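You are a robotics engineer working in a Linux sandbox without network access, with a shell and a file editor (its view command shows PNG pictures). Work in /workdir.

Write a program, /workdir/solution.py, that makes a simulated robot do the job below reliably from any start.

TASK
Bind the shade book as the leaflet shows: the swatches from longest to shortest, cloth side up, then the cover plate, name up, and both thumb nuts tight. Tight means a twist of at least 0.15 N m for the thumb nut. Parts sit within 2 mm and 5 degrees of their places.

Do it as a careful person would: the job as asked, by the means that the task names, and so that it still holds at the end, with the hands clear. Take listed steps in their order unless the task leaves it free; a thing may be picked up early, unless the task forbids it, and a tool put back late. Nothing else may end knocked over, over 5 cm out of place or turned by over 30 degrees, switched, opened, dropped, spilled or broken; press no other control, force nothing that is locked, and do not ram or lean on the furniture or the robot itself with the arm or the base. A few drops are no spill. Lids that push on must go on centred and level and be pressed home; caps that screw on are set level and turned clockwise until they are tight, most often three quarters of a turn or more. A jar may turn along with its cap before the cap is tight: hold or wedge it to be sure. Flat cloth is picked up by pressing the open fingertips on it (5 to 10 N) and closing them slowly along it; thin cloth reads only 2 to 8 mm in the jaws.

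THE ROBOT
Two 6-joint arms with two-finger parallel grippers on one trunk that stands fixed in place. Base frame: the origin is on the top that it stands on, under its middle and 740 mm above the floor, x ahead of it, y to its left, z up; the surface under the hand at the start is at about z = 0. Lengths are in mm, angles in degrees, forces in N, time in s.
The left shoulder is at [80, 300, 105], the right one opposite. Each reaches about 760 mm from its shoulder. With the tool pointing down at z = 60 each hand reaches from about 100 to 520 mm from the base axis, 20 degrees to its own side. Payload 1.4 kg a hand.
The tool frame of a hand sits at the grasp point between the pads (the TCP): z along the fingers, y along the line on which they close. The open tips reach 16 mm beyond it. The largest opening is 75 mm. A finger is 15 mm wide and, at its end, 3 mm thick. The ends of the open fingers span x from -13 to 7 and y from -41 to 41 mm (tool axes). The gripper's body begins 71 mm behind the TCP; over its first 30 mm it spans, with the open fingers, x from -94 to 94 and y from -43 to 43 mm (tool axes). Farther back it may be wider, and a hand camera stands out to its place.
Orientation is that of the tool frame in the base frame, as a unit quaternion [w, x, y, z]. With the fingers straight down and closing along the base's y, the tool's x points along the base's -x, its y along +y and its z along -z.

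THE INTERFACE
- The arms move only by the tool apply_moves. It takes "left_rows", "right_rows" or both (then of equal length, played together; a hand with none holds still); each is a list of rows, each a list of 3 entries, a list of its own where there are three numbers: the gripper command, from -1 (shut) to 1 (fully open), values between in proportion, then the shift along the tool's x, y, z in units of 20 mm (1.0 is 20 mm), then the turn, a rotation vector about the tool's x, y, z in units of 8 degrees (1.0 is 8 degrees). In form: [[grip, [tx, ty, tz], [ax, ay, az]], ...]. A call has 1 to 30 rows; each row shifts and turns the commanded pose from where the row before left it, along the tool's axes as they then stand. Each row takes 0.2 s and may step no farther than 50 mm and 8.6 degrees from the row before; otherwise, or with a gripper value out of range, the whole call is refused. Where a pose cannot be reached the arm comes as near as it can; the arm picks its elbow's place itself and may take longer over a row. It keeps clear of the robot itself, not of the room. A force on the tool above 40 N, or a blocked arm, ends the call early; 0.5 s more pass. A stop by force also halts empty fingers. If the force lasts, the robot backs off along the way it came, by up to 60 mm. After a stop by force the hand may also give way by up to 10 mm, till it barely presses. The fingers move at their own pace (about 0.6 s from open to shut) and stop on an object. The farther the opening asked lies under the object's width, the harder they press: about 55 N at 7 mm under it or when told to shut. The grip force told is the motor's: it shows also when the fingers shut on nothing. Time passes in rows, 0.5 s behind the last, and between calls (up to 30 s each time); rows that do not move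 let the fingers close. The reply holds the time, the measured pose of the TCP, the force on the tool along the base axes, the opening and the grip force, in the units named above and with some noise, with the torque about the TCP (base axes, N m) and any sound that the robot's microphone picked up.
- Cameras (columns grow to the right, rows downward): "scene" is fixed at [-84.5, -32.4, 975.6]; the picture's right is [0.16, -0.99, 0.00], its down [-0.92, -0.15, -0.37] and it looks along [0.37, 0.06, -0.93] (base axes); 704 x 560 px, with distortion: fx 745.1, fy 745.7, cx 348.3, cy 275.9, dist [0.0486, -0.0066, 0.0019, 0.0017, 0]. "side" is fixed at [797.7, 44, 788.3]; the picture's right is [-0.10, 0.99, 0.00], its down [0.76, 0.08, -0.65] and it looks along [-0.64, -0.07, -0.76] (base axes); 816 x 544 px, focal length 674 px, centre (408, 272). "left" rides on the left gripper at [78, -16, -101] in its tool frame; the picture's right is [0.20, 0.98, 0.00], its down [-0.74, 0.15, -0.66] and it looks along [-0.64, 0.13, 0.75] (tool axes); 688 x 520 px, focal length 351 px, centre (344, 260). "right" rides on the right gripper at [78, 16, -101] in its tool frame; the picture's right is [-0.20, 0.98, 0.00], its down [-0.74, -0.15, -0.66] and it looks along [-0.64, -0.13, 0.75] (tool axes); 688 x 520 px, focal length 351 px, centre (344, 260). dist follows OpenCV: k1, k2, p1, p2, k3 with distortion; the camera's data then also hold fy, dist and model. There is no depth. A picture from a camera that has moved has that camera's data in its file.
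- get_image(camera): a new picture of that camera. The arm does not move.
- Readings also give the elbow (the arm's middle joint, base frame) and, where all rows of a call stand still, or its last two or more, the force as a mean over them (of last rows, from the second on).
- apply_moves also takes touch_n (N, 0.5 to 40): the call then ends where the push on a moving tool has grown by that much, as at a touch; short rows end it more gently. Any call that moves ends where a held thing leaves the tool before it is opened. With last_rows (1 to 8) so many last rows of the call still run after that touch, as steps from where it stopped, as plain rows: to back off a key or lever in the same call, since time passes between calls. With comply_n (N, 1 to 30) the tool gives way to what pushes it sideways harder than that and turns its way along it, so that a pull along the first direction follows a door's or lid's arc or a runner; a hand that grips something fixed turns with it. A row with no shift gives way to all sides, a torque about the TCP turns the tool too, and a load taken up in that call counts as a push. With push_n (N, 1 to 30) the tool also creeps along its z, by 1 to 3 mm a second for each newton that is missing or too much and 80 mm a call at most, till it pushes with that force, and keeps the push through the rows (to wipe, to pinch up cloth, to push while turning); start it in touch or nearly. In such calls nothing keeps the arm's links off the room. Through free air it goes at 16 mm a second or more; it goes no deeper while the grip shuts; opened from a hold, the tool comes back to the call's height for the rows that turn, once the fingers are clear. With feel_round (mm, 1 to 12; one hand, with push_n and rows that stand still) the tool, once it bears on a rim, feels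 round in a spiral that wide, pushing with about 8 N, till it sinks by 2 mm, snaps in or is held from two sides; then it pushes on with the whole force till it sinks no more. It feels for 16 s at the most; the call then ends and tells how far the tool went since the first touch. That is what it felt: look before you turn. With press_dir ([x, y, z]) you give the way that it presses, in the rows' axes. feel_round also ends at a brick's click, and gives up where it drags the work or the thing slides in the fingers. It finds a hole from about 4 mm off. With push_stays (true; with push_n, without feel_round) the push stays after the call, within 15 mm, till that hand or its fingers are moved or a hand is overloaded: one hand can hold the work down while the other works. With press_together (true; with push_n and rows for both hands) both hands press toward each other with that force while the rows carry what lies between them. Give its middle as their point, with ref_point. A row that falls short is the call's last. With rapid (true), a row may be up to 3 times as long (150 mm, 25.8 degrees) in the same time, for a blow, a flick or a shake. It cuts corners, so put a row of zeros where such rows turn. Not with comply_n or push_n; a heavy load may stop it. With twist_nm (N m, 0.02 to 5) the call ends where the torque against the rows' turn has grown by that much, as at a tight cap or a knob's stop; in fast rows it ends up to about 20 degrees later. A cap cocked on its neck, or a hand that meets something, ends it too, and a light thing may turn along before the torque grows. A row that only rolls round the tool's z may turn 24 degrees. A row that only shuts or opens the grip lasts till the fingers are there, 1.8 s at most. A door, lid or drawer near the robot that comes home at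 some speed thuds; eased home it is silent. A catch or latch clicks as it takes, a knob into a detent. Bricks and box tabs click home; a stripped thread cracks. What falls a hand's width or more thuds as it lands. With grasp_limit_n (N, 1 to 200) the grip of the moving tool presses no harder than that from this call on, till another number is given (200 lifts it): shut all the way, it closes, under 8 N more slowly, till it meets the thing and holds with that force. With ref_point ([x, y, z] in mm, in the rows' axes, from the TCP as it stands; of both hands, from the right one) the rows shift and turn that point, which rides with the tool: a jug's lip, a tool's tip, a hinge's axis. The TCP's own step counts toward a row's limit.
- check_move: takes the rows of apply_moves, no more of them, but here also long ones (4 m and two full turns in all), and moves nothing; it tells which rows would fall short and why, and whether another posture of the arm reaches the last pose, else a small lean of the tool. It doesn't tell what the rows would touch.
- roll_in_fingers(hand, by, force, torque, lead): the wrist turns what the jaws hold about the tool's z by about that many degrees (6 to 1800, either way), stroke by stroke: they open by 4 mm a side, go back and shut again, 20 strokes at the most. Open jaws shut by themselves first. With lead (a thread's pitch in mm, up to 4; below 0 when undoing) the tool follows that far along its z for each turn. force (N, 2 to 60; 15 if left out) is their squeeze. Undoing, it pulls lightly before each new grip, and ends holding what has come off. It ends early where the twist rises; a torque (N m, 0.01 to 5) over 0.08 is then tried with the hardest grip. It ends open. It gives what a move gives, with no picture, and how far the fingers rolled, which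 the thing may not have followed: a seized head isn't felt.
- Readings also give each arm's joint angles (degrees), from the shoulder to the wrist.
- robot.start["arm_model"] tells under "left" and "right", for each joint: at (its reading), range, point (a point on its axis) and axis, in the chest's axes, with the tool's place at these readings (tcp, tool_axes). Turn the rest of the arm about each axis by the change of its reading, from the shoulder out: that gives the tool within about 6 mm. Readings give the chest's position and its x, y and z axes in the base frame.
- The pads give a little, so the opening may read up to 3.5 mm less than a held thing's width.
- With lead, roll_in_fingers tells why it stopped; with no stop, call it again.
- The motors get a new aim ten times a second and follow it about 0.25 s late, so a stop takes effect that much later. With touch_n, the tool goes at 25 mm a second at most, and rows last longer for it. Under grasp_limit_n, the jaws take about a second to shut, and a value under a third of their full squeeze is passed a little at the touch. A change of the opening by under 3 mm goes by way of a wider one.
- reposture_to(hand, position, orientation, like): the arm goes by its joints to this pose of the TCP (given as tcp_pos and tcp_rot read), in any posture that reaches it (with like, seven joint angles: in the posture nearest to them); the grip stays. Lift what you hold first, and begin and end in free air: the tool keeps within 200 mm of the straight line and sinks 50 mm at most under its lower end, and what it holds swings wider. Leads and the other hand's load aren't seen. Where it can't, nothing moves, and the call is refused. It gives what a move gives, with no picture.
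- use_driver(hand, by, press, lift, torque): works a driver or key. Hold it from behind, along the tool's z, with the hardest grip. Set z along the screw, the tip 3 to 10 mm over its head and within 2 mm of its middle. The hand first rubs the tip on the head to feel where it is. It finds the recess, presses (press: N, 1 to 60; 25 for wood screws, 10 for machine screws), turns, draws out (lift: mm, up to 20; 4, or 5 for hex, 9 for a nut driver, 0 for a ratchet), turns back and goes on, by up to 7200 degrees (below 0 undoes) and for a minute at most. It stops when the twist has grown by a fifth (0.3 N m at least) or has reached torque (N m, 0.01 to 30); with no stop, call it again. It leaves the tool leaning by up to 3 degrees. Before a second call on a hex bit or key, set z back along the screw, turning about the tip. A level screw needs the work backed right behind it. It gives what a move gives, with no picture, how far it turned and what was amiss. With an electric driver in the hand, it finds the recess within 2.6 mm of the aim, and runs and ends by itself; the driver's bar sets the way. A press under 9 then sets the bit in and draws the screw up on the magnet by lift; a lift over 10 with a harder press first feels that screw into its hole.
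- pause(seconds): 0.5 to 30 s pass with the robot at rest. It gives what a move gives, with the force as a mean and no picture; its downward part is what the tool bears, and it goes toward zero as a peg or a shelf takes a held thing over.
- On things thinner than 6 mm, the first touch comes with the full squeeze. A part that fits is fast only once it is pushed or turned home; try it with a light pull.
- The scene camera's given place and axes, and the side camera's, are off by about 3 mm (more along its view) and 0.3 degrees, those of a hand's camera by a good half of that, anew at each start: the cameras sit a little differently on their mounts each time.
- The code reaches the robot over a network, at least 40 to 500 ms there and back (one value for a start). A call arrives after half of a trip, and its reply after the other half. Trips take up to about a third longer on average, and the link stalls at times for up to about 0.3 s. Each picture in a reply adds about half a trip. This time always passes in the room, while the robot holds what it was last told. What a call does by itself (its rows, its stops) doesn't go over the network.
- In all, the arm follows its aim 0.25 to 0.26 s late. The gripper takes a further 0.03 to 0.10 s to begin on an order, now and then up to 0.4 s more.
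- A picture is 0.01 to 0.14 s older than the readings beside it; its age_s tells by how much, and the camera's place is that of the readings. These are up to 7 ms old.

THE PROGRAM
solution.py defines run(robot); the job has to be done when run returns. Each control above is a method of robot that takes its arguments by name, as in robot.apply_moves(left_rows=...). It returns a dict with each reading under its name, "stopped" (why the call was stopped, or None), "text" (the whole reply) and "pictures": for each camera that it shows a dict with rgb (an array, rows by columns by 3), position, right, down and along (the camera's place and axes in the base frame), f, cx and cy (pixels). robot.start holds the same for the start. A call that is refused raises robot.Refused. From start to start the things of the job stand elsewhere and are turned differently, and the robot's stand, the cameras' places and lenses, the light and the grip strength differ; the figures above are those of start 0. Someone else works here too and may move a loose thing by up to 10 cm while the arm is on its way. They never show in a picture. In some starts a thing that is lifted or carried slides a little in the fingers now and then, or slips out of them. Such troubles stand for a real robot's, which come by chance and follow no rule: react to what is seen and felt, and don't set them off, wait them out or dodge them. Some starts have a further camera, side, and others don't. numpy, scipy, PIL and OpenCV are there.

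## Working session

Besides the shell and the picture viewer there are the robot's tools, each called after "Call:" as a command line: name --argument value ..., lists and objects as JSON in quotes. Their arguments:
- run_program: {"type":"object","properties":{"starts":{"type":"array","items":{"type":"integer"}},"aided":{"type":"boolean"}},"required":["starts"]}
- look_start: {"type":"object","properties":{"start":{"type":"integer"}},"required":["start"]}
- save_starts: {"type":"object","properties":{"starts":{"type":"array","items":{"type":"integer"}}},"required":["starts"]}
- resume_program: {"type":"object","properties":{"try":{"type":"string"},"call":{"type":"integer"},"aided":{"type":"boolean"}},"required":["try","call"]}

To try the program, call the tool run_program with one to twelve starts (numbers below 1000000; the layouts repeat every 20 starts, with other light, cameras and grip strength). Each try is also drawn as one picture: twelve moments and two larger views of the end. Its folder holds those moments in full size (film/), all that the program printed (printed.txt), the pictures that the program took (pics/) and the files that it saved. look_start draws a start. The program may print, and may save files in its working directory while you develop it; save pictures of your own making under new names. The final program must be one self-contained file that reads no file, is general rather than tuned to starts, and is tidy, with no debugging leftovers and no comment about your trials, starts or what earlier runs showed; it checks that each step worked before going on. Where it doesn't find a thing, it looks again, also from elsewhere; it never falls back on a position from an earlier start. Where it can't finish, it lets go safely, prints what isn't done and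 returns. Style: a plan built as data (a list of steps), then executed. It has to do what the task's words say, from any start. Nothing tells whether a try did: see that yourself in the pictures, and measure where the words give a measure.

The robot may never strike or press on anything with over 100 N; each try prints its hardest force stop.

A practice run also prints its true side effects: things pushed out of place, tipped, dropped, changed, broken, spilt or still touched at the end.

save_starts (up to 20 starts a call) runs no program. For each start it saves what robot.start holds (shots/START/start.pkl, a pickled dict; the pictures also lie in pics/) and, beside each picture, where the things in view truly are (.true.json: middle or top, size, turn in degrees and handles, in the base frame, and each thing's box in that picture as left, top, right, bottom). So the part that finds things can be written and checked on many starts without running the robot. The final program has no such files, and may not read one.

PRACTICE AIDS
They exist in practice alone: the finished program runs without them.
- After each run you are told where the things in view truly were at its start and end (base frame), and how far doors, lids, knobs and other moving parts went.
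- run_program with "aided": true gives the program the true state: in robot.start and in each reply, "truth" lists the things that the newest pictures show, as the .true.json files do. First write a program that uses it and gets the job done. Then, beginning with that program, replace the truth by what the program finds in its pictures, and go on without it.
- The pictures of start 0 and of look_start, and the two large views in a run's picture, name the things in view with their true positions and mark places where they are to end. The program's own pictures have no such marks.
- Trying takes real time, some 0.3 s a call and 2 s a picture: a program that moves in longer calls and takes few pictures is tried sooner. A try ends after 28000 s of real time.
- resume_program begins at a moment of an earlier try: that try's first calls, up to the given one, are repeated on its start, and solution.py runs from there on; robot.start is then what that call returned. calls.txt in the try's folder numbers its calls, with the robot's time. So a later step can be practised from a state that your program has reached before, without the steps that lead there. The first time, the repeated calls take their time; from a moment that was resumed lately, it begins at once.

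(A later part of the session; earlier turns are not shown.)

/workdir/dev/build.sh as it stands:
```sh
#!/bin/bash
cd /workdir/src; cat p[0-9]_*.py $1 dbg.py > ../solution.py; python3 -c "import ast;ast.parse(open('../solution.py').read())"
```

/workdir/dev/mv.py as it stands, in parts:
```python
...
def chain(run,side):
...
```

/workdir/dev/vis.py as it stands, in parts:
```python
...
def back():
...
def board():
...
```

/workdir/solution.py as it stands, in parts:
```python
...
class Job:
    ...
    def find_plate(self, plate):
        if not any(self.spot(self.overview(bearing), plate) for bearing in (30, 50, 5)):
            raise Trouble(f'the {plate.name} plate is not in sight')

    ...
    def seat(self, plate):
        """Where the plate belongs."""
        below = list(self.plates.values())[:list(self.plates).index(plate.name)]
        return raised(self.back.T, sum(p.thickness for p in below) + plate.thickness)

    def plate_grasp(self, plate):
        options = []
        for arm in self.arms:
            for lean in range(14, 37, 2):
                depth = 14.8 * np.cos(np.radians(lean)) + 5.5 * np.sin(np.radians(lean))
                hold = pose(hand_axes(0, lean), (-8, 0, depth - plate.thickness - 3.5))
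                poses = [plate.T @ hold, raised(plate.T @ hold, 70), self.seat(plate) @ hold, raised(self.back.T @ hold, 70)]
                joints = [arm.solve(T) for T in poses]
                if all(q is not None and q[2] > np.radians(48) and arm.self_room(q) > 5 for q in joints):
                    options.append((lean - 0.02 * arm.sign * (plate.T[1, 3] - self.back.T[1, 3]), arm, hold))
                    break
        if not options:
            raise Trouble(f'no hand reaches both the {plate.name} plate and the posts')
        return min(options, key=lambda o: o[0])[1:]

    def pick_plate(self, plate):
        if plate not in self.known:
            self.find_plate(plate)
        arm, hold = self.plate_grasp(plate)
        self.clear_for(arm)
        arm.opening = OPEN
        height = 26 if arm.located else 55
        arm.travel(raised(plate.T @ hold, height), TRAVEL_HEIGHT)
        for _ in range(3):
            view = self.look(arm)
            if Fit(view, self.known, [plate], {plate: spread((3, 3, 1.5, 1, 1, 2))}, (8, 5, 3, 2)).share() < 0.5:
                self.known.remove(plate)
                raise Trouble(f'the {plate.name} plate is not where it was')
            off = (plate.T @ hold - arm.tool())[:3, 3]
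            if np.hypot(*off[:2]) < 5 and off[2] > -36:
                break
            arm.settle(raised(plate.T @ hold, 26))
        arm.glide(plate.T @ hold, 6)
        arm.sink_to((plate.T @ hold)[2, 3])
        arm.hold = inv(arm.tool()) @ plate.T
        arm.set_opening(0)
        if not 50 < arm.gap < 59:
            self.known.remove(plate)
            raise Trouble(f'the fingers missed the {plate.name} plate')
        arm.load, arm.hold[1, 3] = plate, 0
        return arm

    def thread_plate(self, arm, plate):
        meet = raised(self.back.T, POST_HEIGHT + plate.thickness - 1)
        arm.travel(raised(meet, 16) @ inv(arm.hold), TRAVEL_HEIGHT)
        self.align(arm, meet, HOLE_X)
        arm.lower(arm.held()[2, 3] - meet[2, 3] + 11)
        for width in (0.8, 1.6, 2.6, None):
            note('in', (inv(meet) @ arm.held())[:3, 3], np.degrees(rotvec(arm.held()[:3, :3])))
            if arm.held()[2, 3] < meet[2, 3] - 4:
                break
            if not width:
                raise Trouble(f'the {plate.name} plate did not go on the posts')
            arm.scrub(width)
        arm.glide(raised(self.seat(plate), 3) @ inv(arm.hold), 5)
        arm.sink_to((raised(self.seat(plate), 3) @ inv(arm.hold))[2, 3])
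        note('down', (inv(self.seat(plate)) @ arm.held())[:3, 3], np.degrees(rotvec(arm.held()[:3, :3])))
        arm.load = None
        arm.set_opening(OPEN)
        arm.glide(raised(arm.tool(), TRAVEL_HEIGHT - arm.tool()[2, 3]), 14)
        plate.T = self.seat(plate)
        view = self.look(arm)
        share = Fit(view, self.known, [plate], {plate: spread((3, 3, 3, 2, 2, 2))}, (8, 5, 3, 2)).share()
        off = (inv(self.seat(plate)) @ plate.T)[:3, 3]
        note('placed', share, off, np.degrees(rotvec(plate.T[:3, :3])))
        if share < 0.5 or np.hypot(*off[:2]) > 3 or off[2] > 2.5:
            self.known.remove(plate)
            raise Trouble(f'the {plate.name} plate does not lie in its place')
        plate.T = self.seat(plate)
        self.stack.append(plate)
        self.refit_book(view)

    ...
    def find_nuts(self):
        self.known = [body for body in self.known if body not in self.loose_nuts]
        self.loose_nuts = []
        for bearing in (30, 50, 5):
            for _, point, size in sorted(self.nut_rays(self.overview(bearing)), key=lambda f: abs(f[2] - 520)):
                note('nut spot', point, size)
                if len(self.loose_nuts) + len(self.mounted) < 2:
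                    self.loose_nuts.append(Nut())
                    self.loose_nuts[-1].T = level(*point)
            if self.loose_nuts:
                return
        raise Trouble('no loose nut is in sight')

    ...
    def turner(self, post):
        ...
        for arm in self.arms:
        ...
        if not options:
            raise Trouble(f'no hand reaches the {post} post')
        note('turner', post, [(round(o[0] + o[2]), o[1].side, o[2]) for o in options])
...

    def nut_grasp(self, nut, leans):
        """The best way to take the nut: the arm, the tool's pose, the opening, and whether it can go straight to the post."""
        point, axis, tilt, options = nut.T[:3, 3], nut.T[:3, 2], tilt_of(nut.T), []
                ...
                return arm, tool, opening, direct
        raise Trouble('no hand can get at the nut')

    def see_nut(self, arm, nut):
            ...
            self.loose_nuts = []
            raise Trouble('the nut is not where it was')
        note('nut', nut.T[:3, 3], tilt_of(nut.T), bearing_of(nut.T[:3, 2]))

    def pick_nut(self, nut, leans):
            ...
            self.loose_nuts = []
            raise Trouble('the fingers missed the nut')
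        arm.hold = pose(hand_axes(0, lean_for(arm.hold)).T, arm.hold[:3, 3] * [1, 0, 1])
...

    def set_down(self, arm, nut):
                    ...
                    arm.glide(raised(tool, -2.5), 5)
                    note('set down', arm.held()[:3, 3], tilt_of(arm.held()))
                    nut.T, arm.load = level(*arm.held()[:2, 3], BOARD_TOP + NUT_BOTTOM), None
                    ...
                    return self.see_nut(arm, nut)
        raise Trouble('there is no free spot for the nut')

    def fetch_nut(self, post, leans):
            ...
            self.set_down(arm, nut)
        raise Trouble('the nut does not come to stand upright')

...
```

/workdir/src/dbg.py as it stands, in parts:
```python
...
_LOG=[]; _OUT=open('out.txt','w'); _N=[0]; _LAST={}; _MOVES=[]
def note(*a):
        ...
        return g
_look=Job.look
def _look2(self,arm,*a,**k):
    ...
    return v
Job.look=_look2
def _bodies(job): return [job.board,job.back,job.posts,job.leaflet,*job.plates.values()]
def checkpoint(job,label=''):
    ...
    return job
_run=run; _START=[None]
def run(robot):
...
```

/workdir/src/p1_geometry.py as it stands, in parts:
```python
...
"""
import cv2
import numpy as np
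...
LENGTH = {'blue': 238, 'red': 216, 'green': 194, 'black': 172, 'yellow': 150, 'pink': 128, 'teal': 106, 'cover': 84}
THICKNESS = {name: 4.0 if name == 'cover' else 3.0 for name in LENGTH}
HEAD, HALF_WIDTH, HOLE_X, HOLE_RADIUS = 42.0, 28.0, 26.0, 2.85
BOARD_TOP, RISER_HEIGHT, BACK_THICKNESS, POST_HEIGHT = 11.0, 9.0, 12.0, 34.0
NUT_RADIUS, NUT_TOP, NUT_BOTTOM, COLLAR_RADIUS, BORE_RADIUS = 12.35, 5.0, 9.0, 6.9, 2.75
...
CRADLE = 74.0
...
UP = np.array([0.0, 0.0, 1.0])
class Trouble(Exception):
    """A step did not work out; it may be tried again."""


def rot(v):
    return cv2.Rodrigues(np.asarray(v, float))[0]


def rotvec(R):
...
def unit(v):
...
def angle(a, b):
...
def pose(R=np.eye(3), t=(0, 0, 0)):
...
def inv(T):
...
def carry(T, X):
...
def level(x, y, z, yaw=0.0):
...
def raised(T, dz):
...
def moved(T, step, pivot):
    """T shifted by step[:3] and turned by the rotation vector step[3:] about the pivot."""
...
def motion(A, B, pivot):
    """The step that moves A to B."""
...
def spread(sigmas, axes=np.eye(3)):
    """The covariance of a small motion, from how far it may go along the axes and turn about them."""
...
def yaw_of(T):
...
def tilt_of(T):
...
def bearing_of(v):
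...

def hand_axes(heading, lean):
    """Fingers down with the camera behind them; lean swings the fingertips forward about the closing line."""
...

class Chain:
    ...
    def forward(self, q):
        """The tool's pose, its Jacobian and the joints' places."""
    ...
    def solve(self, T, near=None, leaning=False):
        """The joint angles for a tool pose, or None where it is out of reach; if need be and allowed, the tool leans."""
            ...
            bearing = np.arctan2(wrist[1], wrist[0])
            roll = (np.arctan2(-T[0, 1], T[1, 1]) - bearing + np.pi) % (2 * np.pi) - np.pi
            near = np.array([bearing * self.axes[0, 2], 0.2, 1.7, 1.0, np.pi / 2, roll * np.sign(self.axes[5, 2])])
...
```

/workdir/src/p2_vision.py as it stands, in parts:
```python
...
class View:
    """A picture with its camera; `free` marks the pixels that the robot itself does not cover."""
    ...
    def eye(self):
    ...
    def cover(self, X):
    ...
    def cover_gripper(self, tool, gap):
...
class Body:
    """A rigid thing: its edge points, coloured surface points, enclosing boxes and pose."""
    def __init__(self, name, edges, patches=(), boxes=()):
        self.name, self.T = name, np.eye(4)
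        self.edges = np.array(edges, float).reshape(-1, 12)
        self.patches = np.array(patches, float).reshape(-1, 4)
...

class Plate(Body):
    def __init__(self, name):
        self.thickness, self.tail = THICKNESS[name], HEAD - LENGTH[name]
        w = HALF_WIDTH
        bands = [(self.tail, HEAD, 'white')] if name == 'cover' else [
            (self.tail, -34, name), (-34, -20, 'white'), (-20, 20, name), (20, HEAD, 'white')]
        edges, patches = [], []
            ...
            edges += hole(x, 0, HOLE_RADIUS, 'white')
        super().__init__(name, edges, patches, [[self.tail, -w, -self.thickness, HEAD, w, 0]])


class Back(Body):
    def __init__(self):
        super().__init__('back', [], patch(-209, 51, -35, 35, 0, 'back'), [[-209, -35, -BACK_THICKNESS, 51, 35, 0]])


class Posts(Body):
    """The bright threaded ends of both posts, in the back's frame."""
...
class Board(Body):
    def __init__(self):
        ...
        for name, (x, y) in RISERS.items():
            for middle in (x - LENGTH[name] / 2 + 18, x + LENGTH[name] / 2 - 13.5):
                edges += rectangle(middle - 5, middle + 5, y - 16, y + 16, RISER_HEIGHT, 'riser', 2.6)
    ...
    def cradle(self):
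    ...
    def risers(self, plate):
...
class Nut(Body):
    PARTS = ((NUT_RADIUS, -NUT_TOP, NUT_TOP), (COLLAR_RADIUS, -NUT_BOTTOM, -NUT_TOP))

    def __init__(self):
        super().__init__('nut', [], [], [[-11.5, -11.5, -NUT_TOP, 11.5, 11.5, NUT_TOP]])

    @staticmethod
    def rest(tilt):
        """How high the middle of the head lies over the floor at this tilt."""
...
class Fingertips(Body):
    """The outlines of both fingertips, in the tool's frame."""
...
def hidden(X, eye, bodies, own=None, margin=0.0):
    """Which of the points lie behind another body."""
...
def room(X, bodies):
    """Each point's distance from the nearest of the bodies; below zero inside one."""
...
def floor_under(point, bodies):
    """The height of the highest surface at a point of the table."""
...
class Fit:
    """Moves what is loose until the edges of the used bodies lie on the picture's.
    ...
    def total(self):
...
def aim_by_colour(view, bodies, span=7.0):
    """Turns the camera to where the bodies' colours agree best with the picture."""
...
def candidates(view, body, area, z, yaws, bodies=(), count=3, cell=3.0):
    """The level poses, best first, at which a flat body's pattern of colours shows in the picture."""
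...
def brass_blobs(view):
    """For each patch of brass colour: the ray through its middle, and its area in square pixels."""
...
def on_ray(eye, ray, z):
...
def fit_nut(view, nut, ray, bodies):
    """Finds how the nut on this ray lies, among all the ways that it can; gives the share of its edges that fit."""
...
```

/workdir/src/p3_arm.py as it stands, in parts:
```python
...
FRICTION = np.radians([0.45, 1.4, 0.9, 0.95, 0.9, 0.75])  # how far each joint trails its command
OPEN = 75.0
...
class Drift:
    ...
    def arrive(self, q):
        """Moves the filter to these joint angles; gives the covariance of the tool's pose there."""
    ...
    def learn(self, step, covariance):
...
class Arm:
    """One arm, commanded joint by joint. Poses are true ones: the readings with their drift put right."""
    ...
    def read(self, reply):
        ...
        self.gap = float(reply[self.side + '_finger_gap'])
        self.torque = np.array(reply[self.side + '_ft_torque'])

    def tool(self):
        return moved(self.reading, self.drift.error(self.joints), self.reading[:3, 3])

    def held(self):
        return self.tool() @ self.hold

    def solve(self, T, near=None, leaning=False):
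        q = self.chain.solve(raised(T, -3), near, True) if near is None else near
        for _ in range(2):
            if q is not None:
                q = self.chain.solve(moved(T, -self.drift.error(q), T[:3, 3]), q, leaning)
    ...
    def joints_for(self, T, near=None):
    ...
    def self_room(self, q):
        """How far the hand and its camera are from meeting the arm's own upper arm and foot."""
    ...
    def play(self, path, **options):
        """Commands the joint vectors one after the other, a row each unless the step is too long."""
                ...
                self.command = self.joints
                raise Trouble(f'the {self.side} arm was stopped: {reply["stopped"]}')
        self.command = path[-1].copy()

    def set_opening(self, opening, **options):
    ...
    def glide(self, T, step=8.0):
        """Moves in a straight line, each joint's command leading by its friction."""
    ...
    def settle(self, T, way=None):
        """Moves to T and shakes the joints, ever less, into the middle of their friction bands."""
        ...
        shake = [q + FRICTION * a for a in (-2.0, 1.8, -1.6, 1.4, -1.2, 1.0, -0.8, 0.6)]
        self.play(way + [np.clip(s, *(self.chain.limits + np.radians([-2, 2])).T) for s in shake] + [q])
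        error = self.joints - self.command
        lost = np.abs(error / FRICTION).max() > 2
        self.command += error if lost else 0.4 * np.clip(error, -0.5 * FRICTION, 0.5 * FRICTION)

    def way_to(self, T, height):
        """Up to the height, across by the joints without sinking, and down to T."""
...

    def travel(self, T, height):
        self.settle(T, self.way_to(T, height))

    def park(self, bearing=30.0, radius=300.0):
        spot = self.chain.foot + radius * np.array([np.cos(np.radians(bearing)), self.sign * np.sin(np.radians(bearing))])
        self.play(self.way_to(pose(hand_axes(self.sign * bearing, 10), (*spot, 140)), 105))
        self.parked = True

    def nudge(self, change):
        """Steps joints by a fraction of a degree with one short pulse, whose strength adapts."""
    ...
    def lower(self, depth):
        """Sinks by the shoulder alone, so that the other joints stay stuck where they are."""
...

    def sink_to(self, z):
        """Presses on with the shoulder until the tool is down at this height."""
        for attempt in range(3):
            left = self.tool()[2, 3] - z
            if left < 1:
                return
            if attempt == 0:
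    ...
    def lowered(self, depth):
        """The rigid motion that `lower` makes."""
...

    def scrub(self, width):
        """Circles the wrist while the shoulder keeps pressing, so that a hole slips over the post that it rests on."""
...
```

```bash
cd /workdir/src; cp p*.py old/; python3 - <<'EOF'
def sub(f,a,b):
    s=open(f).read(); assert s.count(a)==1,(f,a,s.count(a)); open(f,'w').write(s.replace(a,b))
sub('p2_vision.py','(x - LENGTH[name] / 2 + 18, x + LENGTH[name] / 2 - 13.5)','(x - LENGTH[name] / 2 + 18.6, x + LENGTH[name] / 2 - 13.3)')
sub('p2_vision.py','''        self.name, self.T = name, np.eye(4)
''','''        self.name, self.T, self.landmark = name, np.eye(4), True
''')
sub('p2_vision.py','''class Plate(Body):
    def __init__(self, name):
        self.thickness, self.tail = THICKNESS[name], HEAD - LENGTH[name]
''','''class Plate(Body):
    width = 2 * HALF_WIDTH

    def __init__(self, name):
        self.thickness, self.tail, self.middle = THICKNESS[name], HEAD - LENGTH[name], HEAD - LENGTH[name] / 2
''')
sub('p2_vision.py','''        super().__init__(name, edges, patches, [[self.tail, -w, -self.thickness, HEAD, w, 0]])
''','''        super().__init__(name, edges, patches, [[self.tail, -w, -self.thickness, HEAD, w, 0]])

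    def underside(self):
        return carry(self.T, [(x, y, -self.thickness) for x in np.linspace(self.tail, HEAD, 33) for y in np.linspace(-27, 27, 7)])

    def tipped(self, T, roll, pitch):
        """The pose T turned about the plate's middle."""
        return T @ moved(np.eye(4), np.radians([0, 0, 0, roll, pitch, 0]), np.array([self.middle, 0, 0]))
''')
sub('p2_vision.py','''    PARTS = ((NUT_RADIUS, -NUT_TOP, NUT_TOP), (COLLAR_RADIUS, -NUT_BOTTOM, -NUT_TOP))

    def __init__(self):
        super().__init__('nut', [], [], [[-11.5, -11.5, -NUT_TOP, 11.5, 11.5, NUT_TOP]])
''','''    PARTS = ((NUT_RADIUS, -NUT_TOP, NUT_TOP), (COLLAR_RADIUS, -NUT_BOTTOM, -NUT_TOP))
    width = 2 * NUT_RADIUS

    def __init__(self):
        super().__init__('nut', [], [], [[-11.5, -11.5, -NUT_TOP, 11.5, 11.5, NUT_TOP]])
        self.landmark, self.turned, self.torques = False, 0.0, []
''')
sub('p1_geometry.py','''def hand_axes(heading, lean):''','''def heading_of(tool):
    return float(np.degrees(np.arctan2(-tool[0, 1], tool[1, 1])))


def hand_axes(heading, lean):''')
sub('p1_geometry.py','''            roll = (np.arctan2(-T[0, 1], T[1, 1]) - bearing + np.pi) % (2 * np.pi) - np.pi''','''            roll = (np.radians(heading_of(T)) - bearing + np.pi) % (2 * np.pi) - np.pi''')
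sub('p3_arm.py','''    def held(self):
        return self.tool() @ self.hold
''','''    def held(self):
        return self.tool() @ self.hold

    def spans(self, thing):
        """Whether the fingers stand as far apart as this thing is wide."""
        return thing.width - 5 < self.gap < thing.width + 3
''')
sub('p3_arm.py','''                raise Trouble(f'the {self.side} arm was stopped: {reply["stopped"]}')
        self.command = path[-1].copy()
''','''                raise Stopped(reply['stopped'])
        self.command = path[-1].copy()
        if self.load and not self.spans(self.load):
            raise Trouble(f'the {self.load.name} slipped from the fingers')

    def resync(self):
        """Sets the commanded pose to the measured one; they drift apart where the arm falls short of a row."""
        try:
            self.read(self.robot.reposture_to(hand=self.side, **self.place))
        except self.robot.Refused:
            pass
        self.command = self.joints
''')
sub('p3_arm.py','''        self.torque = np.array(reply[self.side + '_ft_torque'])
''','''        self.torque = np.array(reply[self.side + '_ft_torque'])
        self.place = {key: list(reply[f'{self.side}_{name}']) for key, name in
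                      (('position', 'tcp_pos'), ('orientation', 'tcp_rot'), ('like', 'joint angles'))}
''')
sub('p1_geometry.py','''    """A step did not work out; it may be tried again."""
''','''    """A step did not work out; it may be tried again."""


class Stopped(Trouble):
    """The robot ended a move early."""
''')
sub('p3_arm.py','''        self.play(way + [np.clip(s, *(self.chain.limits + np.radians([-2, 2])).T) for s in shake] + [q])
        error = self.joints - self.command
        lost = np.abs(error / FRICTION).max() > 2
        self.command += error if lost else 0.4 * np.clip(error, -0.5 * FRICTION, 0.5 * FRICTION)
''','''        shake = [np.clip(s, *(self.chain.limits + np.radians([-2, 2])).T) for s in shake] + [q]
        self.play(way + shake)
        if (np.abs(self.joints - q) > 0.6 * FRICTION + np.radians(0.25)).any():
            note('resync', np.degrees(q - self.joints))
            self.resync()
            self.play(shake)
''')
sub('p3_arm.py','''    def sink_to(self, z):
        """Presses on with the shoulder until the tool is down at this height."""
        for attempt in range(3):
            left = self.tool()[2, 3] - z
            if left < 1:
''','''    def descend(self, T):
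        """Glides down to T, puts right what it missed sideways, and presses on if it is still too high."""
        self.glide(T, 6)
        miss = (T - self.tool())[:3, 3] * [1, 1, 0]
        if np.linalg.norm(miss) > 2.5:
            self.glide(pose(t=0.3 * miss) @ T, 2)
        self.sink_to(T[2, 3])

    def sink_to(self, z):
        """Presses on with the shoulder until the tool is down at this height."""
        for attempt in range(3):
            left = self.tool()[2, 3] - z
            if left < 1:
''')
sub('p3_arm.py','''    def travel(self, T, height):
        self.settle(T, self.way_to(T, height))
''','''    def travel(self, T, height):
        self.settle(T, self.way_to(T, height))

    def let_go(self, rise):
        self.load = None
        self.set_opening(min(OPEN, self.gap + 20))
        self.glide(raised(self.tool(), rise), 12)
''')
s=open('p3_arm.py').read()
s+='''
    def swivel(self, point, pinch, lean, start, end, **options):
        """Turns the hand from one heading to another about the upright through the point, on which the pinch stays."""
        q, path = self.joints, []
        for heading in np.linspace(start, end, int(abs(end - start) / 7.5) + 2):
            R = hand_axes(heading, lean)
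            q = self.joints_for(pose(R, point - R @ pinch), q)
            path.append(q)
        lead = FRICTION * np.clip(np.gradient(path, axis=0) / np.radians(0.15), -1, 1)
        self.play([*(path + lead), *[path[-1] + lead[-1]] * 3], **options)
'''
open('p3_arm.py','w').write(s)
EOF
cat > p4_job.py <<'EOF'


# ---------------------------------------------------------------- the scene

TABLE = (40.0, 640.0, -560.0, 560.0)
TRAVEL_HEIGHT = 98.0
NUT_PINCH = np.array([-1.5, 0.0, 10.5])  # where a nut's head sits between the pads
POSTS = {'far': HOLE_X, 'near': -HOLE_X}
ARM_BEARINGS = (30, 50, 5)  # where the arms are parked for one look of the scene camera after another


def hand_outline(opening):
    """Points on the hand, in the tool's frame, and the room that each should keep."""
    points = []
    for z in (14.7, 11, 7, 2, -4, -10, -20, -30, -40, -52):
        thickness, far = np.interp(-z, (-14.7, 8, 52), (2.7, 7, 36)), -6.3 - 0.82 * (14.7 - z)
        points += [(x, side * (opening / 2 + y), z) for x in np.linspace(far, 5.5, 5) for y in (0, thickness) for side in (-1, 1)]
    points += [(x, y, z) for x, z in ((-94, -71), (-45, -71), (10, -71), (94, -88)) for y in (-43, 0, 43)]
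    points = np.array(points)
    return points, np.interp(-points[:, 2], (-14.7, -11, 0, 60), (0, 1.2, 3, 9))


def lean_for(hold):
    """The lean at which the hand holds its load upright."""
    return float(np.degrees(np.arctan2(-hold[0, 2], -hold[2, 2])))


class Scene:
    """What is known of the things on the table, and the looks that keep it up to date."""

    def __init__(self, robot):
        self.robot = robot
        self.arms = [Arm(robot, side, robot.start) for side in ('right', 'left')]
        self.board, self.back, self.posts = Board(), Back(), Posts()
        self.plates = {name: Plate(name) for name in LENGTH}
        self.fixtures = Body('table and trunk', [], [], [[-300, -900, -50, 900, 900, 0], [-45, -45, 0, 45, 45, 900]])
        self.leaflet = Body('leaflet', [], [], [[0, -245, 0, 20, 245, 320]])
        self.known, self.stack, self.mounted = [], [], {}
        self.scene_fix = np.eye(4)

    def forget(self, thing):
        self.known = [body for body in self.known if body is not thing]
        self.mounted = {post: nut for post, nut in self.mounted.items() if nut is not thing}
        thing.landmark = False

    def others(self, thing):
        return [body for body in (*self.known, self.fixtures, self.leaflet) if body is not thing]

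    def hand_room(self, tool, opening, but):
        points, margins = hand_outline(opening)
        return (room(carry(tool, points), self.others(but)) - margins).min()

    def clear_for(self, arm):
        for other in self.arms:
            if other is not arm and not other.parked:
                other.park()

    def picture(self, camera):
        return View(self.robot.get_image(camera=camera)['pictures'][camera])

    def overview(self, bearing=ARM_BEARINGS[0]):
        """The scene camera's picture, with the arms out of the way."""
        for arm in self.arms:
            if not arm.parked or bearing != ARM_BEARINGS[0]:
                arm.park(bearing)
        view = self.picture('scene')
        view.T = self.scene_fix @ view.T
        return view

    def lay_out(self, T):
        self.board.T = T
        self.back.T = self.posts.T = self.board.cradle()
        self.leaflet.T = T @ pose(rot([0, np.radians(28), 0]), (172, 0, -BOARD_TOP))
        for plate in self.plates.values():
            plate.T = self.board.risers(plate)

    def survey(self):
        """Finds the board, and which plates lie on their risers."""
        view, plates = self.overview(), list(self.plates.values())
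        best, found = 0.45, None
        for T in candidates(view, self.back, TABLE, BOARD_TOP + BACK_THICKNESS, range(-88, 90, 4)):
            self.lay_out(T @ pose(t=(-CRADLE, 0, -BACK_THICKNESS)))
            things = (self.board, *plates)
            for reaches in ((10, 7, 4), (4, 3, 2)):
                share = Fit(view, things, things, {things: spread((6, 6, 4, 0.3, 0.3, 2))}, reaches).share()
            if share > best:
                best, found = share, self.board.T
        if found is None:
            raise Trouble('the board is not in sight')
        self.lay_out(level(*found[:2, 3], BOARD_TOP, yaw_of(found)))
        self.scene_fix = self.board.T @ inv(found) @ self.scene_fix
        view.T = self.board.T @ inv(found) @ view.T
        self.known = [self.board, self.back, self.posts, *plates]
        note('survey', best, self.board.T[:3, 3], yaw_of(self.board.T))
        self.review(view)

    def review(self, view, but=None):
        """Checks in the scene camera's picture that the waiting plates still lie where they did."""
        for plate in self.plates.values():
            if plate in self.known and plate not in self.stack and plate is not but:
                before = plate.T
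                fit = Fit(view, self.known, [plate], {plate: spread((3, 3, 0.1, 0.1, 0.1, 2))}, (6, 4, 2))
                if fit.sought.get(plate, 0) < 40 or (fit.share() > 0.55 and np.abs(fit.step * [1, 1, 0, 0, 0, 80]).max() < 1.3):
                    plate.T = before
                    continue
                note('review', plate.name, fit.share(), fit.step)
                plate.landmark = False
                if fit.share() < 0.55:
                    self.forget(plate)
                    self.spot(view, plate)

    def fit_plate(self, view, plate, guesses, doubt, reaches):
        """Fits a plate that may lie anyhow, from each of the guesses; gives the best fit."""
        best = None
        for plate.T in guesses:
            Fit(view, self.known, [plate], {plate: doubt}, reaches)
            fit = Fit(view, self.known, [plate], {plate: doubt}, (4, 3, 2))
            if plate.T[2, 2] > 0 and (best is None or fit.total() > best[0].total()):
                best = fit, plate.T
        fit, plate.T = best or (fit, plate.T)
        return fit

    def spot(self, view, plate):
        """Searches the scene camera's whole picture for a plate, and lets it come to rest on what lies below."""
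        guesses = [plate.tipped(T, roll, 0) for T in candidates(view, plate, TABLE, 28, range(0, 360, 6), count=4)
                   for roll in (0, -25, 25, -50, 50)]
        if not guesses or self.fit_plate(view, plate, guesses, spread((5, 5, 6, 10, 10, 5)), (7, 5, 3)).total() < 0.4 * len(plate.edges):
            return False
        ray, under = unit(plate.T[:3, 3] - view.eye), plate.underside()
        below = [body for body in self.others(plate) if body is not self.posts]
        shift = next((s for s in range(-40, 40) if room(under + s * ray, below).min() < 0), 0)
        plate.T, plate.landmark = pose(t=shift * ray) @ plate.T, False
        self.known.append(plate)
        note('spot', plate.name, plate.T[:3, 3], np.degrees(rotvec(plate.T[:3, :3])), shift)
        return True

    def calibrate(self, arm, view):
        """Finds where the hand's camera sits from where it shows the fingertips."""
        tips, best = Fingertips(arm.gap), 0.55
        for offset in [(0, 0, 0), (0, 2.5, 0), (0, -2.5, 0), (2, 0, 2), (-2, 0, -2)]:
            tips.T = arm.reading @ pose(t=offset)
            share = Fit(view, [], [tips], {tips: spread((3, 3, 3, 0.01, 0.01, 0.01))}, (12, 8, 5, 3, 2)).share()
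            if share > best:
                best, arm.camera, arm.calibrated = share, inv(tips.T) @ view.T, share > 0.75

    def look(self, arm):
        """Takes a picture with the hand's camera and finds from it where the hand and its load truly are."""
        view = self.picture(arm.side)
        arm.reading = view.T @ inv(arm.nominal_camera)
        if not arm.calibrated and arm.gap > 60:
            self.calibrate(arm, view)
        doubt = arm.drift.arrive(arm.joints)
        view.T, view.pivot = arm.tool() @ arm.camera, arm.tool()[:3, 3]
        view.cover_gripper(arm.tool(), arm.gap)
        if arm.load:
            self.see_load(arm, view)
        guess, scenery = view.T, [body for body in self.known if body.landmark]
        fit = Fit(view, self.known, scenery, {view: doubt}, (8, 5, 3, 2))
        if not arm.located or (fit.share() < 0.45 and sum(fit.sought.values()) > 150):
            view.T = guess
            aim_by_colour(view, scenery)
            Fit(view, self.known, scenery, {view: spread((6, 6, 6, 3, 3, 3))}, (12, 8, 5))
            step, view.T = motion(guess, view.T, view.pivot), guess
            wider = Fit(view, self.known, scenery, {view: doubt}, (5, 3, 2), step)
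            if wider.total() > max(90, fit.total()):
                fit = wider
        view.sure = fit.share() > 0.45 and fit.total() > (20 if arm.located else 90)
        view.fit = fit
        if view.sure:
            arm.drift.learn(fit.step, np.linalg.inv(fit.information))
            arm.located = True
        view.T = arm.tool() @ arm.camera
        if arm.load:
            arm.load.T = arm.held()
        return view

    def see_load(self, arm, view):
        """Finds how the load lies in the fingers."""
        load, tool = arm.load, arm.tool()
        close = (0.4, 0.3, 0.4, 0.5, 1, 0.5) if isinstance(load, Nut) else (3, 1, 3, 3, 4, 2)
        trials = [(close, 0, 0)] + [((3, 1, 3, 3, 6, 2), dx, turn) for dx in (0, -7, 7) for turn in (0, -10, 10, -22, 22)]
        best, found = 0.0, None
        for sigmas, dx, turn in trials:
            load.T = moved(tool @ arm.hold, np.r_[tool[:3, 0] * dx, tool[:3, 1] * np.radians(turn)], carry(tool, NUT_PINCH))
            share = Fit(view, [], [load], {load: spread(sigmas, tool[:3, :3])}, (12, 8, 5, 3, 2)).share()
            if share > best:
                best, found = share, load.T
            if best > 0.75:
                break
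        view.held = best
        if best < 0.45:
            raise Trouble(f'the {load.name} is not seen in the fingers')
        load.T, arm.hold = found, inv(tool) @ found

    def refit_book(self, view):
        """The back has some play in its cradle: finds where it lies now."""
        book = (self.back, self.posts, *self.stack, *self.mounted.values())
        Fit(view, self.known, [body for body in self.known if body.landmark],
            {view: spread((0.5, 0.5, 0.5, 0.1, 0.1, 0.1)), book: spread((0.7, 0.7, 0.01, 0.01, 0.01, 0.25))}, (4, 3, 2))
        note('book', (inv(self.board.cradle()) @ self.back.T)[:3, 3], yaw_of(self.back.T) - yaw_of(self.board.T))

    def align(self, arm, goal, span):
        """Hovers with the load over the goal, so that lowering it takes it there."""
        for _ in range(6):
            view = self.look(arm)
            error, height = arm.miss(goal, span), arm.held()[2, 3] - goal[2, 3]
            off = np.hypot(*error[:2]) + abs(error[2])
            note('hover', error, height, np.degrees(rotvec(arm.held()[:3, :3])))
            if not view.sure:
                raise Trouble('the board is not seen from over the posts')
            if off > 5 or tilt_of(arm.lowered(height) @ arm.held()) > 3 or height < 4:
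                arm.settle(inv(arm.lowered(15)) @ goal @ inv(arm.hold))
            elif arm.trim(goal, span) and off < 1.2:
                return

    def thread(self, arm, meet, span, sunk):
        """Slips the load over the posts, whose tips it reaches at the pose `meet`, by more than `sunk`."""
        arm.travel(raised(meet, 16) @ inv(arm.hold), TRAVEL_HEIGHT + 4)
        for _ in range(3):
            self.align(arm, meet, span)
            arm.lower(arm.held()[2, 3] - meet[2, 3] + 11)
            for width in (0.8, 1.6, 2.6, None):
                note('in', (inv(meet) @ arm.held())[:3, 3], np.degrees(rotvec(arm.held()[:3, :3])))
                if arm.held()[2, 3] < meet[2, 3] - sunk:
                    return
                if width:
                    arm.scrub(width)
            arm.settle(raised(meet, 16) @ inv(arm.hold))
        raise Trouble(f'the {arm.load.name} does not go on')
EOF
python3 - <<'EOF'
s=open('p3_arm.py').read()
s=s.replace('''    def scrub(self, width):''','''    def miss(self, goal, span):
        """How far the load will be from the goal once it is lowered to it: x, y, and the turn as a length."""
        T = self.lowered(self.held()[2, 3] - goal[2, 3]) @ self.held()
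        return np.r_[goal[:2, 3] - T[:2, 3], np.radians((yaw_of(goal) - yaw_of(T) + 180) % 360 - 180) * span]

    def trim(self, goal, span):
        """Brings the load over the goal by small steps of the wrist; tells whether it got there."""
        for attempt in range(7):
            error = self.miss(goal, span)
            if np.hypot(*error[:2]) + abs(error[2]) < 0.4 + 0.06 * attempt:
                return True
            T, J, _ = self.chain.forward(self.joints)
            lever = (T @ self.hold)[:3, 3] - T[:3, 3]
            J = np.vstack([(J[:3] + np.cross(J[3:].T, lever).T)[:2], J[5] * (span or 100)])[:, 3:]
            self.nudge(np.r_[0, 0, 0, np.linalg.solve(J.T @ J + 100 * np.eye(3), J.T @ error)])
        return False

    def scrub(self, width):''')
open('p3_arm.py','w').write(s)
EOF
cat > p5_plates.py <<'EOF'


# ---------------------------------------------------------------- the plates

def plate_hold(plate, x, aside, lean, under):
    """The tool's pose on a plate, with the fingertips reaching so far under its underside."""
    tip = 14.7 * np.cos(np.radians(lean)) + 5.8 * abs(np.sin(np.radians(lean)))
    return pose(hand_axes(0, lean), (x, aside, tip - plate.thickness - under))


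class PlateWork:
    """Takes a plate from wherever it lies and slips it on the posts."""

    def __init__(self, scene):
        self.scene, self.misses = scene, {}

    def seat(self, plate):
        """Where the plate belongs."""
        return raised(self.scene.back.T, sum(p.thickness for p in self.scene.stack) + plate.thickness)

    def find(self, plate):
        scene = self.scene
        for bearing in ARM_BEARINGS:
            view = scene.overview(bearing)
            if scene.spot(view, plate):
                scene.review(view, but=plate)
                return self.inspect(plate, view.eye)
        raise Trouble(f'the {plate.name} plate is not in sight')

    def inspect(self, plate, eye):
        """Looks closely at a plate that the scene camera at `eye` has spotted, to tell its height and tilt."""
        scene, point = self.scene, carry(plate.T, [plate.middle / 2 - 15, 0, 0])
        for arm in sorted(scene.arms, key=lambda a: abs(np.linalg.norm(point[:2] - a.chain.foot) - 330)):
            for heading in (yaw_of(plate.T), bearing_of(point[:2] - arm.chain.foot)):
                above = pose(hand_axes(heading, 18), (*point[:2], TRAVEL_HEIGHT))
                q = arm.solve(above, leaning=True)
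                if q is not None and arm.self_room(q) > 15:
                    arm.opening = OPEN
                    arm.travel(above, TRAVEL_HEIGHT)
                    guesses = [pose(t=unit(point - eye) * shift) @ plate.tipped(plate.T, roll, 0)
                               for shift in (0, -9, 9, -20) for roll in (0, -18, 18, -36, 36)]
                    fit = scene.fit_plate(scene.look(arm), plate, guesses, spread((5, 5, 5, 8, 8, 4)), (14, 10, 6))
                    note('inspect', fit.share(), fit.total(), plate.T[:3, 3], np.degrees(rotvec(plate.T[:3, :3])))
                    if fit.share() > 0.5:
                        return
                    plate.T = guesses[0]
            scene.clear_for(None)
        scene.forget(plate)
        raise Trouble(f'the {plate.name} plate cannot be made out from close by')

    def grasp(self, plate):
        """The best way to take the plate: the arm, the tool's pose on it, the opening, and whether it can go straight on."""
        scene, spots = self.scene, {-8.0, 14.0, *np.arange(-32.0, plate.tail + 10, -22)}
        tried = self.misses.get(plate, [])
        options = [(abs(lean - 14) + 0.2 * abs(x + 8) + 0.5 * (OPEN - opening) + abs(aside)
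                    + 25 * sum(abs(x - t[0]) < 15 for t in tried) + 15 * sum(abs(lean - t[1]) < 8 for t in tried)
                    - 0.02 * arm.sign * (plate.T[1, 3] - scene.back.T[1, 3]), arm, x, lean, opening, aside)
                   for arm in scene.arms for x in spots for lean in (-20, -10, 0, 7, *range(14, 37, 3))
                   for opening, aside in ((OPEN, 0), (66, 0), (66, -2.5), (66, 2.5))]

        @functools.cache
        def depth(x, lean):
            return next((under for under in (3.5, 2, 1, 0, -1, -2) if
                         scene.hand_room(plate.T @ plate_hold(plate, x, 0, lean, under), plate.width + 1, plate) > 0), None)

        @functools.cache
        def reached(arm, x, lean, at_posts):
            hold = plate_hold(plate, x, 0, lean, 3.5)
            poses = (self.seat(plate), raised(scene.back.T, 60)) if at_posts else (plate.T, raised(plate.T, 45))
            return all(q is not None and q[2] > np.radians(48) and arm.self_room(q) > 12 for q in (arm.solve(T @ hold) for T in poses))

        best = (np.inf,)
        for cost, arm, x, lean, opening, aside in sorted(options, key=lambda o: o[0]):
            if cost > best[0]:
                break
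            under = depth(x, lean)
            if under is None or not reached(arm, x, lean, False):
                continue
            cramped = max(0.0, 0.5 * (under > 3) - scene.hand_room(plate.T @ plate_hold(plate, x, aside, lean, under), opening + 2, plate))
            direct = x > -40 and under > 1.5 and reached(arm, x, lean, True)
            cost += 12 * cramped + max(0, 2 - under) * (10 + 0.5 * abs(lean)) + 60 * (not direct)
            if cramped < 6 and cost < best[0]:
                best = (cost, arm, x, lean, plate_hold(plate, x, aside, lean, min(3.5, under + 2)), opening, direct, under, cramped)
        if len(best) == 1:
            return None
        note('grasp', best[0], best[1].side, best[2:4], best[4][1, 3], best[5:])
        return best[1:7]

    def pick(self, plate):
        scene = self.scene
        grasp = self.grasp(plate)
        if grasp is None:
            scene.forget(plate)
            raise Trouble(f'no hand can get at the {plate.name} plate')
        arm, x, lean, hold, opening, direct = grasp
        scene.clear_for(arm)
        arm.opening = opening
        arm.travel(plate.T @ raised(hold, 26 if arm.located else 55), TRAVEL_HEIGHT)
        for _ in range(3):
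            view = scene.look(arm)
            doubt = spread((3, 3, 1.5, 1, 1, 2) if plate.landmark else (3, 3, 3, 3, 2, 2))
            if Fit(view, scene.known, [plate], {plate: doubt}, (8, 5, 3, 2)).share() < 0.5:
                scene.forget(plate)
                raise Trouble(f'the {plate.name} plate is not where it was')
            off = (inv(plate.T) @ arm.tool() - hold)[:3, 3]
            if np.hypot(*off[:2]) < 5 and off[2] < 36:
                break
            arm.settle(plate.T @ raised(hold, 26))
        plate.landmark = False
        arm.descend(plate.T @ hold)
        if not direct:
            arm.set_opening(plate.width + 5)
            arm.sink_to((plate.T @ hold)[2, 3])
        arm.hold = inv(arm.tool()) @ plate.T
        note('closing', inv(arm.hold)[:3, 3] - hold[:3, 3])
        arm.set_opening(0)
        if not arm.spans(plate):
            self.misses.setdefault(plate, []).append((x, lean))
            scene.forget(plate)
            raise Trouble(f'the fingers missed the {plate.name} plate')
        arm.load, arm.hold[1, 3] = plate, arm.hold[1, 3] - (arm.hold @ [x, 0, 0, 1])[1]
        if not direct:
            self.misses.setdefault(plate, []).append((x, lean))
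        return arm, direct

    def put_back(self, arm):
        """Lays the held plate on its own risers, from where it can be taken afresh."""
        scene, plate = self.scene, arm.load
        home = scene.board.risers(plate)
        arm.glide(raised(arm.tool(), max(0.0, TRAVEL_HEIGHT - arm.tool()[2, 3])), 12)
        scene.look(arm)
        height = arm.tool()[2, 3] + max(0.0, 68 - plate.underside()[:, 2].min())
        arm.travel(raised(home, 24) @ inv(arm.hold), height)
        scene.look(arm)
        arm.descend(home @ inv(arm.hold))
        note('put back', (inv(home) @ arm.held())[:3, 3], np.degrees(rotvec(arm.held()[:3, :3])))
        plate.T = level(*arm.held()[:2, 3], home[2, 3], yaw_of(arm.held()))
        self.misses.pop(plate, None)
        arm.let_go(30)

    def in_place(self, plate):
        off = (inv(self.seat(plate)) @ plate.T)[:3, 3]
        return np.hypot(*off[:2]) < 3 and off[2] < 2.5 and abs(yaw_of(inv(self.seat(plate)) @ plate.T)) < 3

    def slip_on(self, arm):
        scene, plate = self.scene, arm.load
        scene.thread(arm, raised(scene.back.T, POST_HEIGHT + plate.thickness - 1), HOLE_X, 4)
        low = raised(self.seat(plate), 3) @ inv(arm.hold)
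        arm.glide(low, 5)
        arm.sink_to(low[2, 3] + 2)
        note('down', (inv(self.seat(plate)) @ arm.held())[:3, 3], np.degrees(rotvec(arm.held()[:3, :3])))
        arm.let_go(TRAVEL_HEIGHT - arm.tool()[2, 3])
        plate.T = self.seat(plate)
        view = scene.look(arm)
        share = Fit(view, scene.known, [plate], {plate: spread((3, 3, 3, 2, 2, 2))}, (8, 5, 3, 2)).share()
        note('placed', share, (inv(self.seat(plate)) @ plate.T)[:3, 3], np.degrees(rotvec(plate.T[:3, :3])))
        if share < 0.5 or not self.in_place(plate):
            scene.forget(plate)
            raise Trouble(f'the {plate.name} plate does not lie in its place')
        return view

    def bind(self, name):
        scene, plate, view = self.scene, self.scene.plates[name], None
        if plate not in scene.known:
            self.find(plate)
        for _ in range(4):
            if self.in_place(plate):
                plate.T, plate.landmark = self.seat(plate), True
                scene.stack.append(plate)
                return scene.refit_book(view) if view else None
            arm, direct = self.pick(plate)
            view = self.slip_on(arm) if direct else self.put_back(arm)
        raise Trouble(f'no hand reaches both the {plate.name} plate and the posts')
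EOF
cat > p6_nuts.py <<'EOF'


# ---------------------------------------------------------------- the nuts

TIGHT = 0.25  # N m beyond the arm's friction, which leaves a margin over the 0.15 that are asked for
TWIST_PER_DEGREE = 0.0024  # how fast the twist grows once a nut bears on the cover
STROKE = 120.0
NUT_OPENING = 42.0


def pinching(point, heading, lean):
    R = hand_axes(heading, lean)
    return pose(R, point - R @ NUT_PINCH)


class NutWork:
    """Takes a nut from wherever it lies, stands it upright if need be, and screws it on a post."""

    def __init__(self, scene):
        self.scene = scene

    def tip(self, post):
        return carry(self.scene.back.T, [POSTS[post], 0, POST_HEIGHT])

    def loose(self):
        return [body for body in self.scene.known if isinstance(body, Nut) and body not in self.scene.mounted.values()]

    def rays(self, view):
        """The rays to those brass patches that may be loose nuts, with the places that they point at and their sizes."""
        scene, found = self.scene, []
        yellow = scene.plates['yellow']
        for ray, area in brass_blobs(view):
            point = on_ray(view.eye, ray, NUT_BOTTOM)
            point = on_ray(view.eye, ray, floor_under(point, [scene.board, scene.back, *scene.stack]) + NUT_BOTTOM)
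            size = area * (np.linalg.norm(point - view.eye) / view.f[0]) ** 2
            on_yellow = on_ray(view.eye, ray, yellow.T[2, 3] + 0.2)[None]
            if (120 < size < 1400 and TABLE[0] < point[0] < TABLE[1] and TABLE[2] < point[1] < TABLE[3]
                    and not hidden(point[None], view.eye, [scene.leaflet])[0] and room(on_yellow, [yellow])[0] > 1
                    and all(np.linalg.norm(np.cross(self.tip(post) - view.eye, ray)) > 14 for post in POSTS)):
                found.append((ray, point, size))
        return found

    def find(self):
        scene = self.scene
        for nut in self.loose():
            scene.forget(nut)
        for bearing in ARM_BEARINGS:
            spots = sorted(self.rays(scene.overview(bearing)), key=lambda f: abs(f[2] - 520))
            for _, point, size in spots[:2 - len(scene.mounted)]:
                note('nut spot', point, size)
                scene.known.append(Nut())
                scene.known[-1].T = level(*point)
            if spots:
                return
        raise Trouble('no loose nut is in sight')

    def sweeps(self, post):
        """For each arm and lean that can turn a nut on this post: the headings at which a stroke starts and ends."""
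        point, found = self.tip(post) + UP * 14, {}
        for arm in self.scene.arms:
            bearing = bearing_of(point[:2] - arm.chain.foot)
            for lean in (15, 20, 25, 30):
                ends = []
                for sign in (1, -1):
                    q, end = None, 0
                    for turn in range(0, int(STROKE / 2) + 11, 10):
                        q = arm.solve(pinching(point, bearing + sign * turn, lean), q)
                        if q is None or q[2] < np.radians(45):
                            break
                        end = min(turn, STROKE / 2)
                    ends.append(bearing + sign * end)
                if ends[0] - ends[1] >= 0.8 * STROKE:
                    found[arm, lean] = ends
        if not found:
            raise Trouble(f'no hand reaches the {post} post')
        note('sweeps', post, [(a.side, l, round(e[0] - e[1])) for (a, l), e in found.items()])
        return found

    def grasp(self, nut, sweeps):
        """The best way to take the nut: the arm, the tool's pose, the opening, and whether it can go straight to the post."""
        scene, point, axis, tilt, options = self.scene, nut.T[:3, 3], nut.T[:3, 2], tilt_of(nut.T), []
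        for arm in scene.arms:
            bearing = bearing_of(point[:2] - arm.chain.foot)
            flat = abs(tilt - 90) > 78
            for heading in bearing + np.arange(-105, 106, 15) if flat else bearing_of(axis) + np.array([0, 180]):
                for lean in range(-35, 36, 5):
                    tool = pinching(point, heading, lean)
                    left = max(0.0, abs(lean_for(inv(tool) @ nut.T)) - 35)
                    direct = tilt < 12 and (arm, lean) in sweeps
                    cost = (0 if direct else 100) + 4 * left + 0.5 * abs(lean - 5) + 0.1 * abs((heading - bearing + 180) % 360 - 180)
                    if np.linalg.norm(point[:2] - arm.chain.foot) < 560 and (left < 30 or left < tilt - 60):
                        options.append((cost, arm, tool, direct))
        ranked = []
        for cost, arm, tool, direct in sorted(options, key=lambda o: o[0]):
            if len(ranked) > 5 and cost > sorted(r[0] for r in ranked)[5]:
                break
            for opening in (NUT_OPENING, 35):
                free = scene.hand_room(tool, opening + 2, nut)
                joints = [arm.solve(raised(tool, dz)) for dz in (0, 30, TRAVEL_HEIGHT - tool[2, 3])] if free > 0 else [None]
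                if all(q is not None and q[2] > np.radians(42) for q in joints):
                    own = min(arm.self_room(q) for q in joints)
                    if own > -6:
                        cost += NUT_OPENING - opening + 10 * max(0, 2 - free) + 14 * max(0, 18 - own)
                        ranked.append((cost, arm, tool, opening, direct))
                    break
        for cost, arm, tool, opening, direct in sorted(ranked, key=lambda r: r[0])[:12]:
            scene.clear_for(arm)
            if arm.reaches(arm.way_to(tool, TRAVEL_HEIGHT)):
                note('grasp', cost, arm.side, tool[:3, 3], lean_for(inv(tool)), heading_of(tool), opening, direct, tilt)
                return arm, tool, opening, direct
        raise Trouble('no hand can get at the nut')

    def see(self, arm, nut):
        view = self.scene.look(arm)
        rays = [(np.linalg.norm(point - nut.T[:3, 3]), ray) for ray, point, _ in self.rays(view)]
        if not rays or fit_nut(view, nut, min(rays, key=lambda r: r[0])[1], self.scene.others(nut)) < 0.55:
            self.scene.forget(nut)
            raise Trouble('the nut is not where it was')
        note('nut', nut.T[:3, 3], tilt_of(nut.T), bearing_of(nut.T[:3, 2]))

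    def pick(self, nut, sweeps):
        for _ in range(4):
            arm, tool, opening, direct = self.grasp(nut, sweeps)
            planned, far = nut.T, np.linalg.norm((tool - arm.tool())[:2, 3]) > 30
            arm.opening = opening
            arm.travel(raised(tool, 30), max(tool[2, 3] + 30, TRAVEL_HEIGHT * far))
            self.see(arm, nut)
            if angle(planned[:3, 2], nut.T[:3, 2]) < 12 and np.linalg.norm((nut.T - planned)[:3, 3]) < 5:
                break
        tool[:3, 3] += (nut.T - planned)[:3, 3]
        arm.descend(tool)
        hold = inv(arm.tool()) @ nut.T
        arm.set_opening(0)
        if not arm.spans(nut):
            self.scene.forget(nut)
            raise Trouble('the fingers missed the nut')
        arm.load, arm.hold = nut, pose(hand_axes(0, lean_for(hold)).T, hold[:3, 3] * [1, 0, 1])
        self.scene.look(arm)
        return arm, direct

    def put_back(self, arm):
        """Stands the held nut on a free spot of the board, where either hand can take it."""
        scene, nut = self.scene, arm.load
        lean = np.clip(lean_for(arm.hold), -35, 35)
        spots = carry(scene.board.T, [(x, y, 16) for x in range(-120, 121, 15) for y in range(-285, 286, 15)])
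        ring = [34 * np.array([np.cos(a), np.sin(a), -0.3]) for a in np.arange(16) * np.pi / 8]
        spots = [p for p in spots if room(p + np.vstack([ring, np.multiply(ring, [0.5, 0.5, 1])]), scene.others(nut)).min() > 4]
        for spot in sorted(spots, key=lambda p: max(abs(np.linalg.norm(p[:2] - a.chain.foot) - 300) for a in scene.arms)):
            for turn in (0, -40, 40, -80, 80):
                tool = pose(hand_axes(bearing_of(spot[:2] - arm.chain.foot) + turn, lean))
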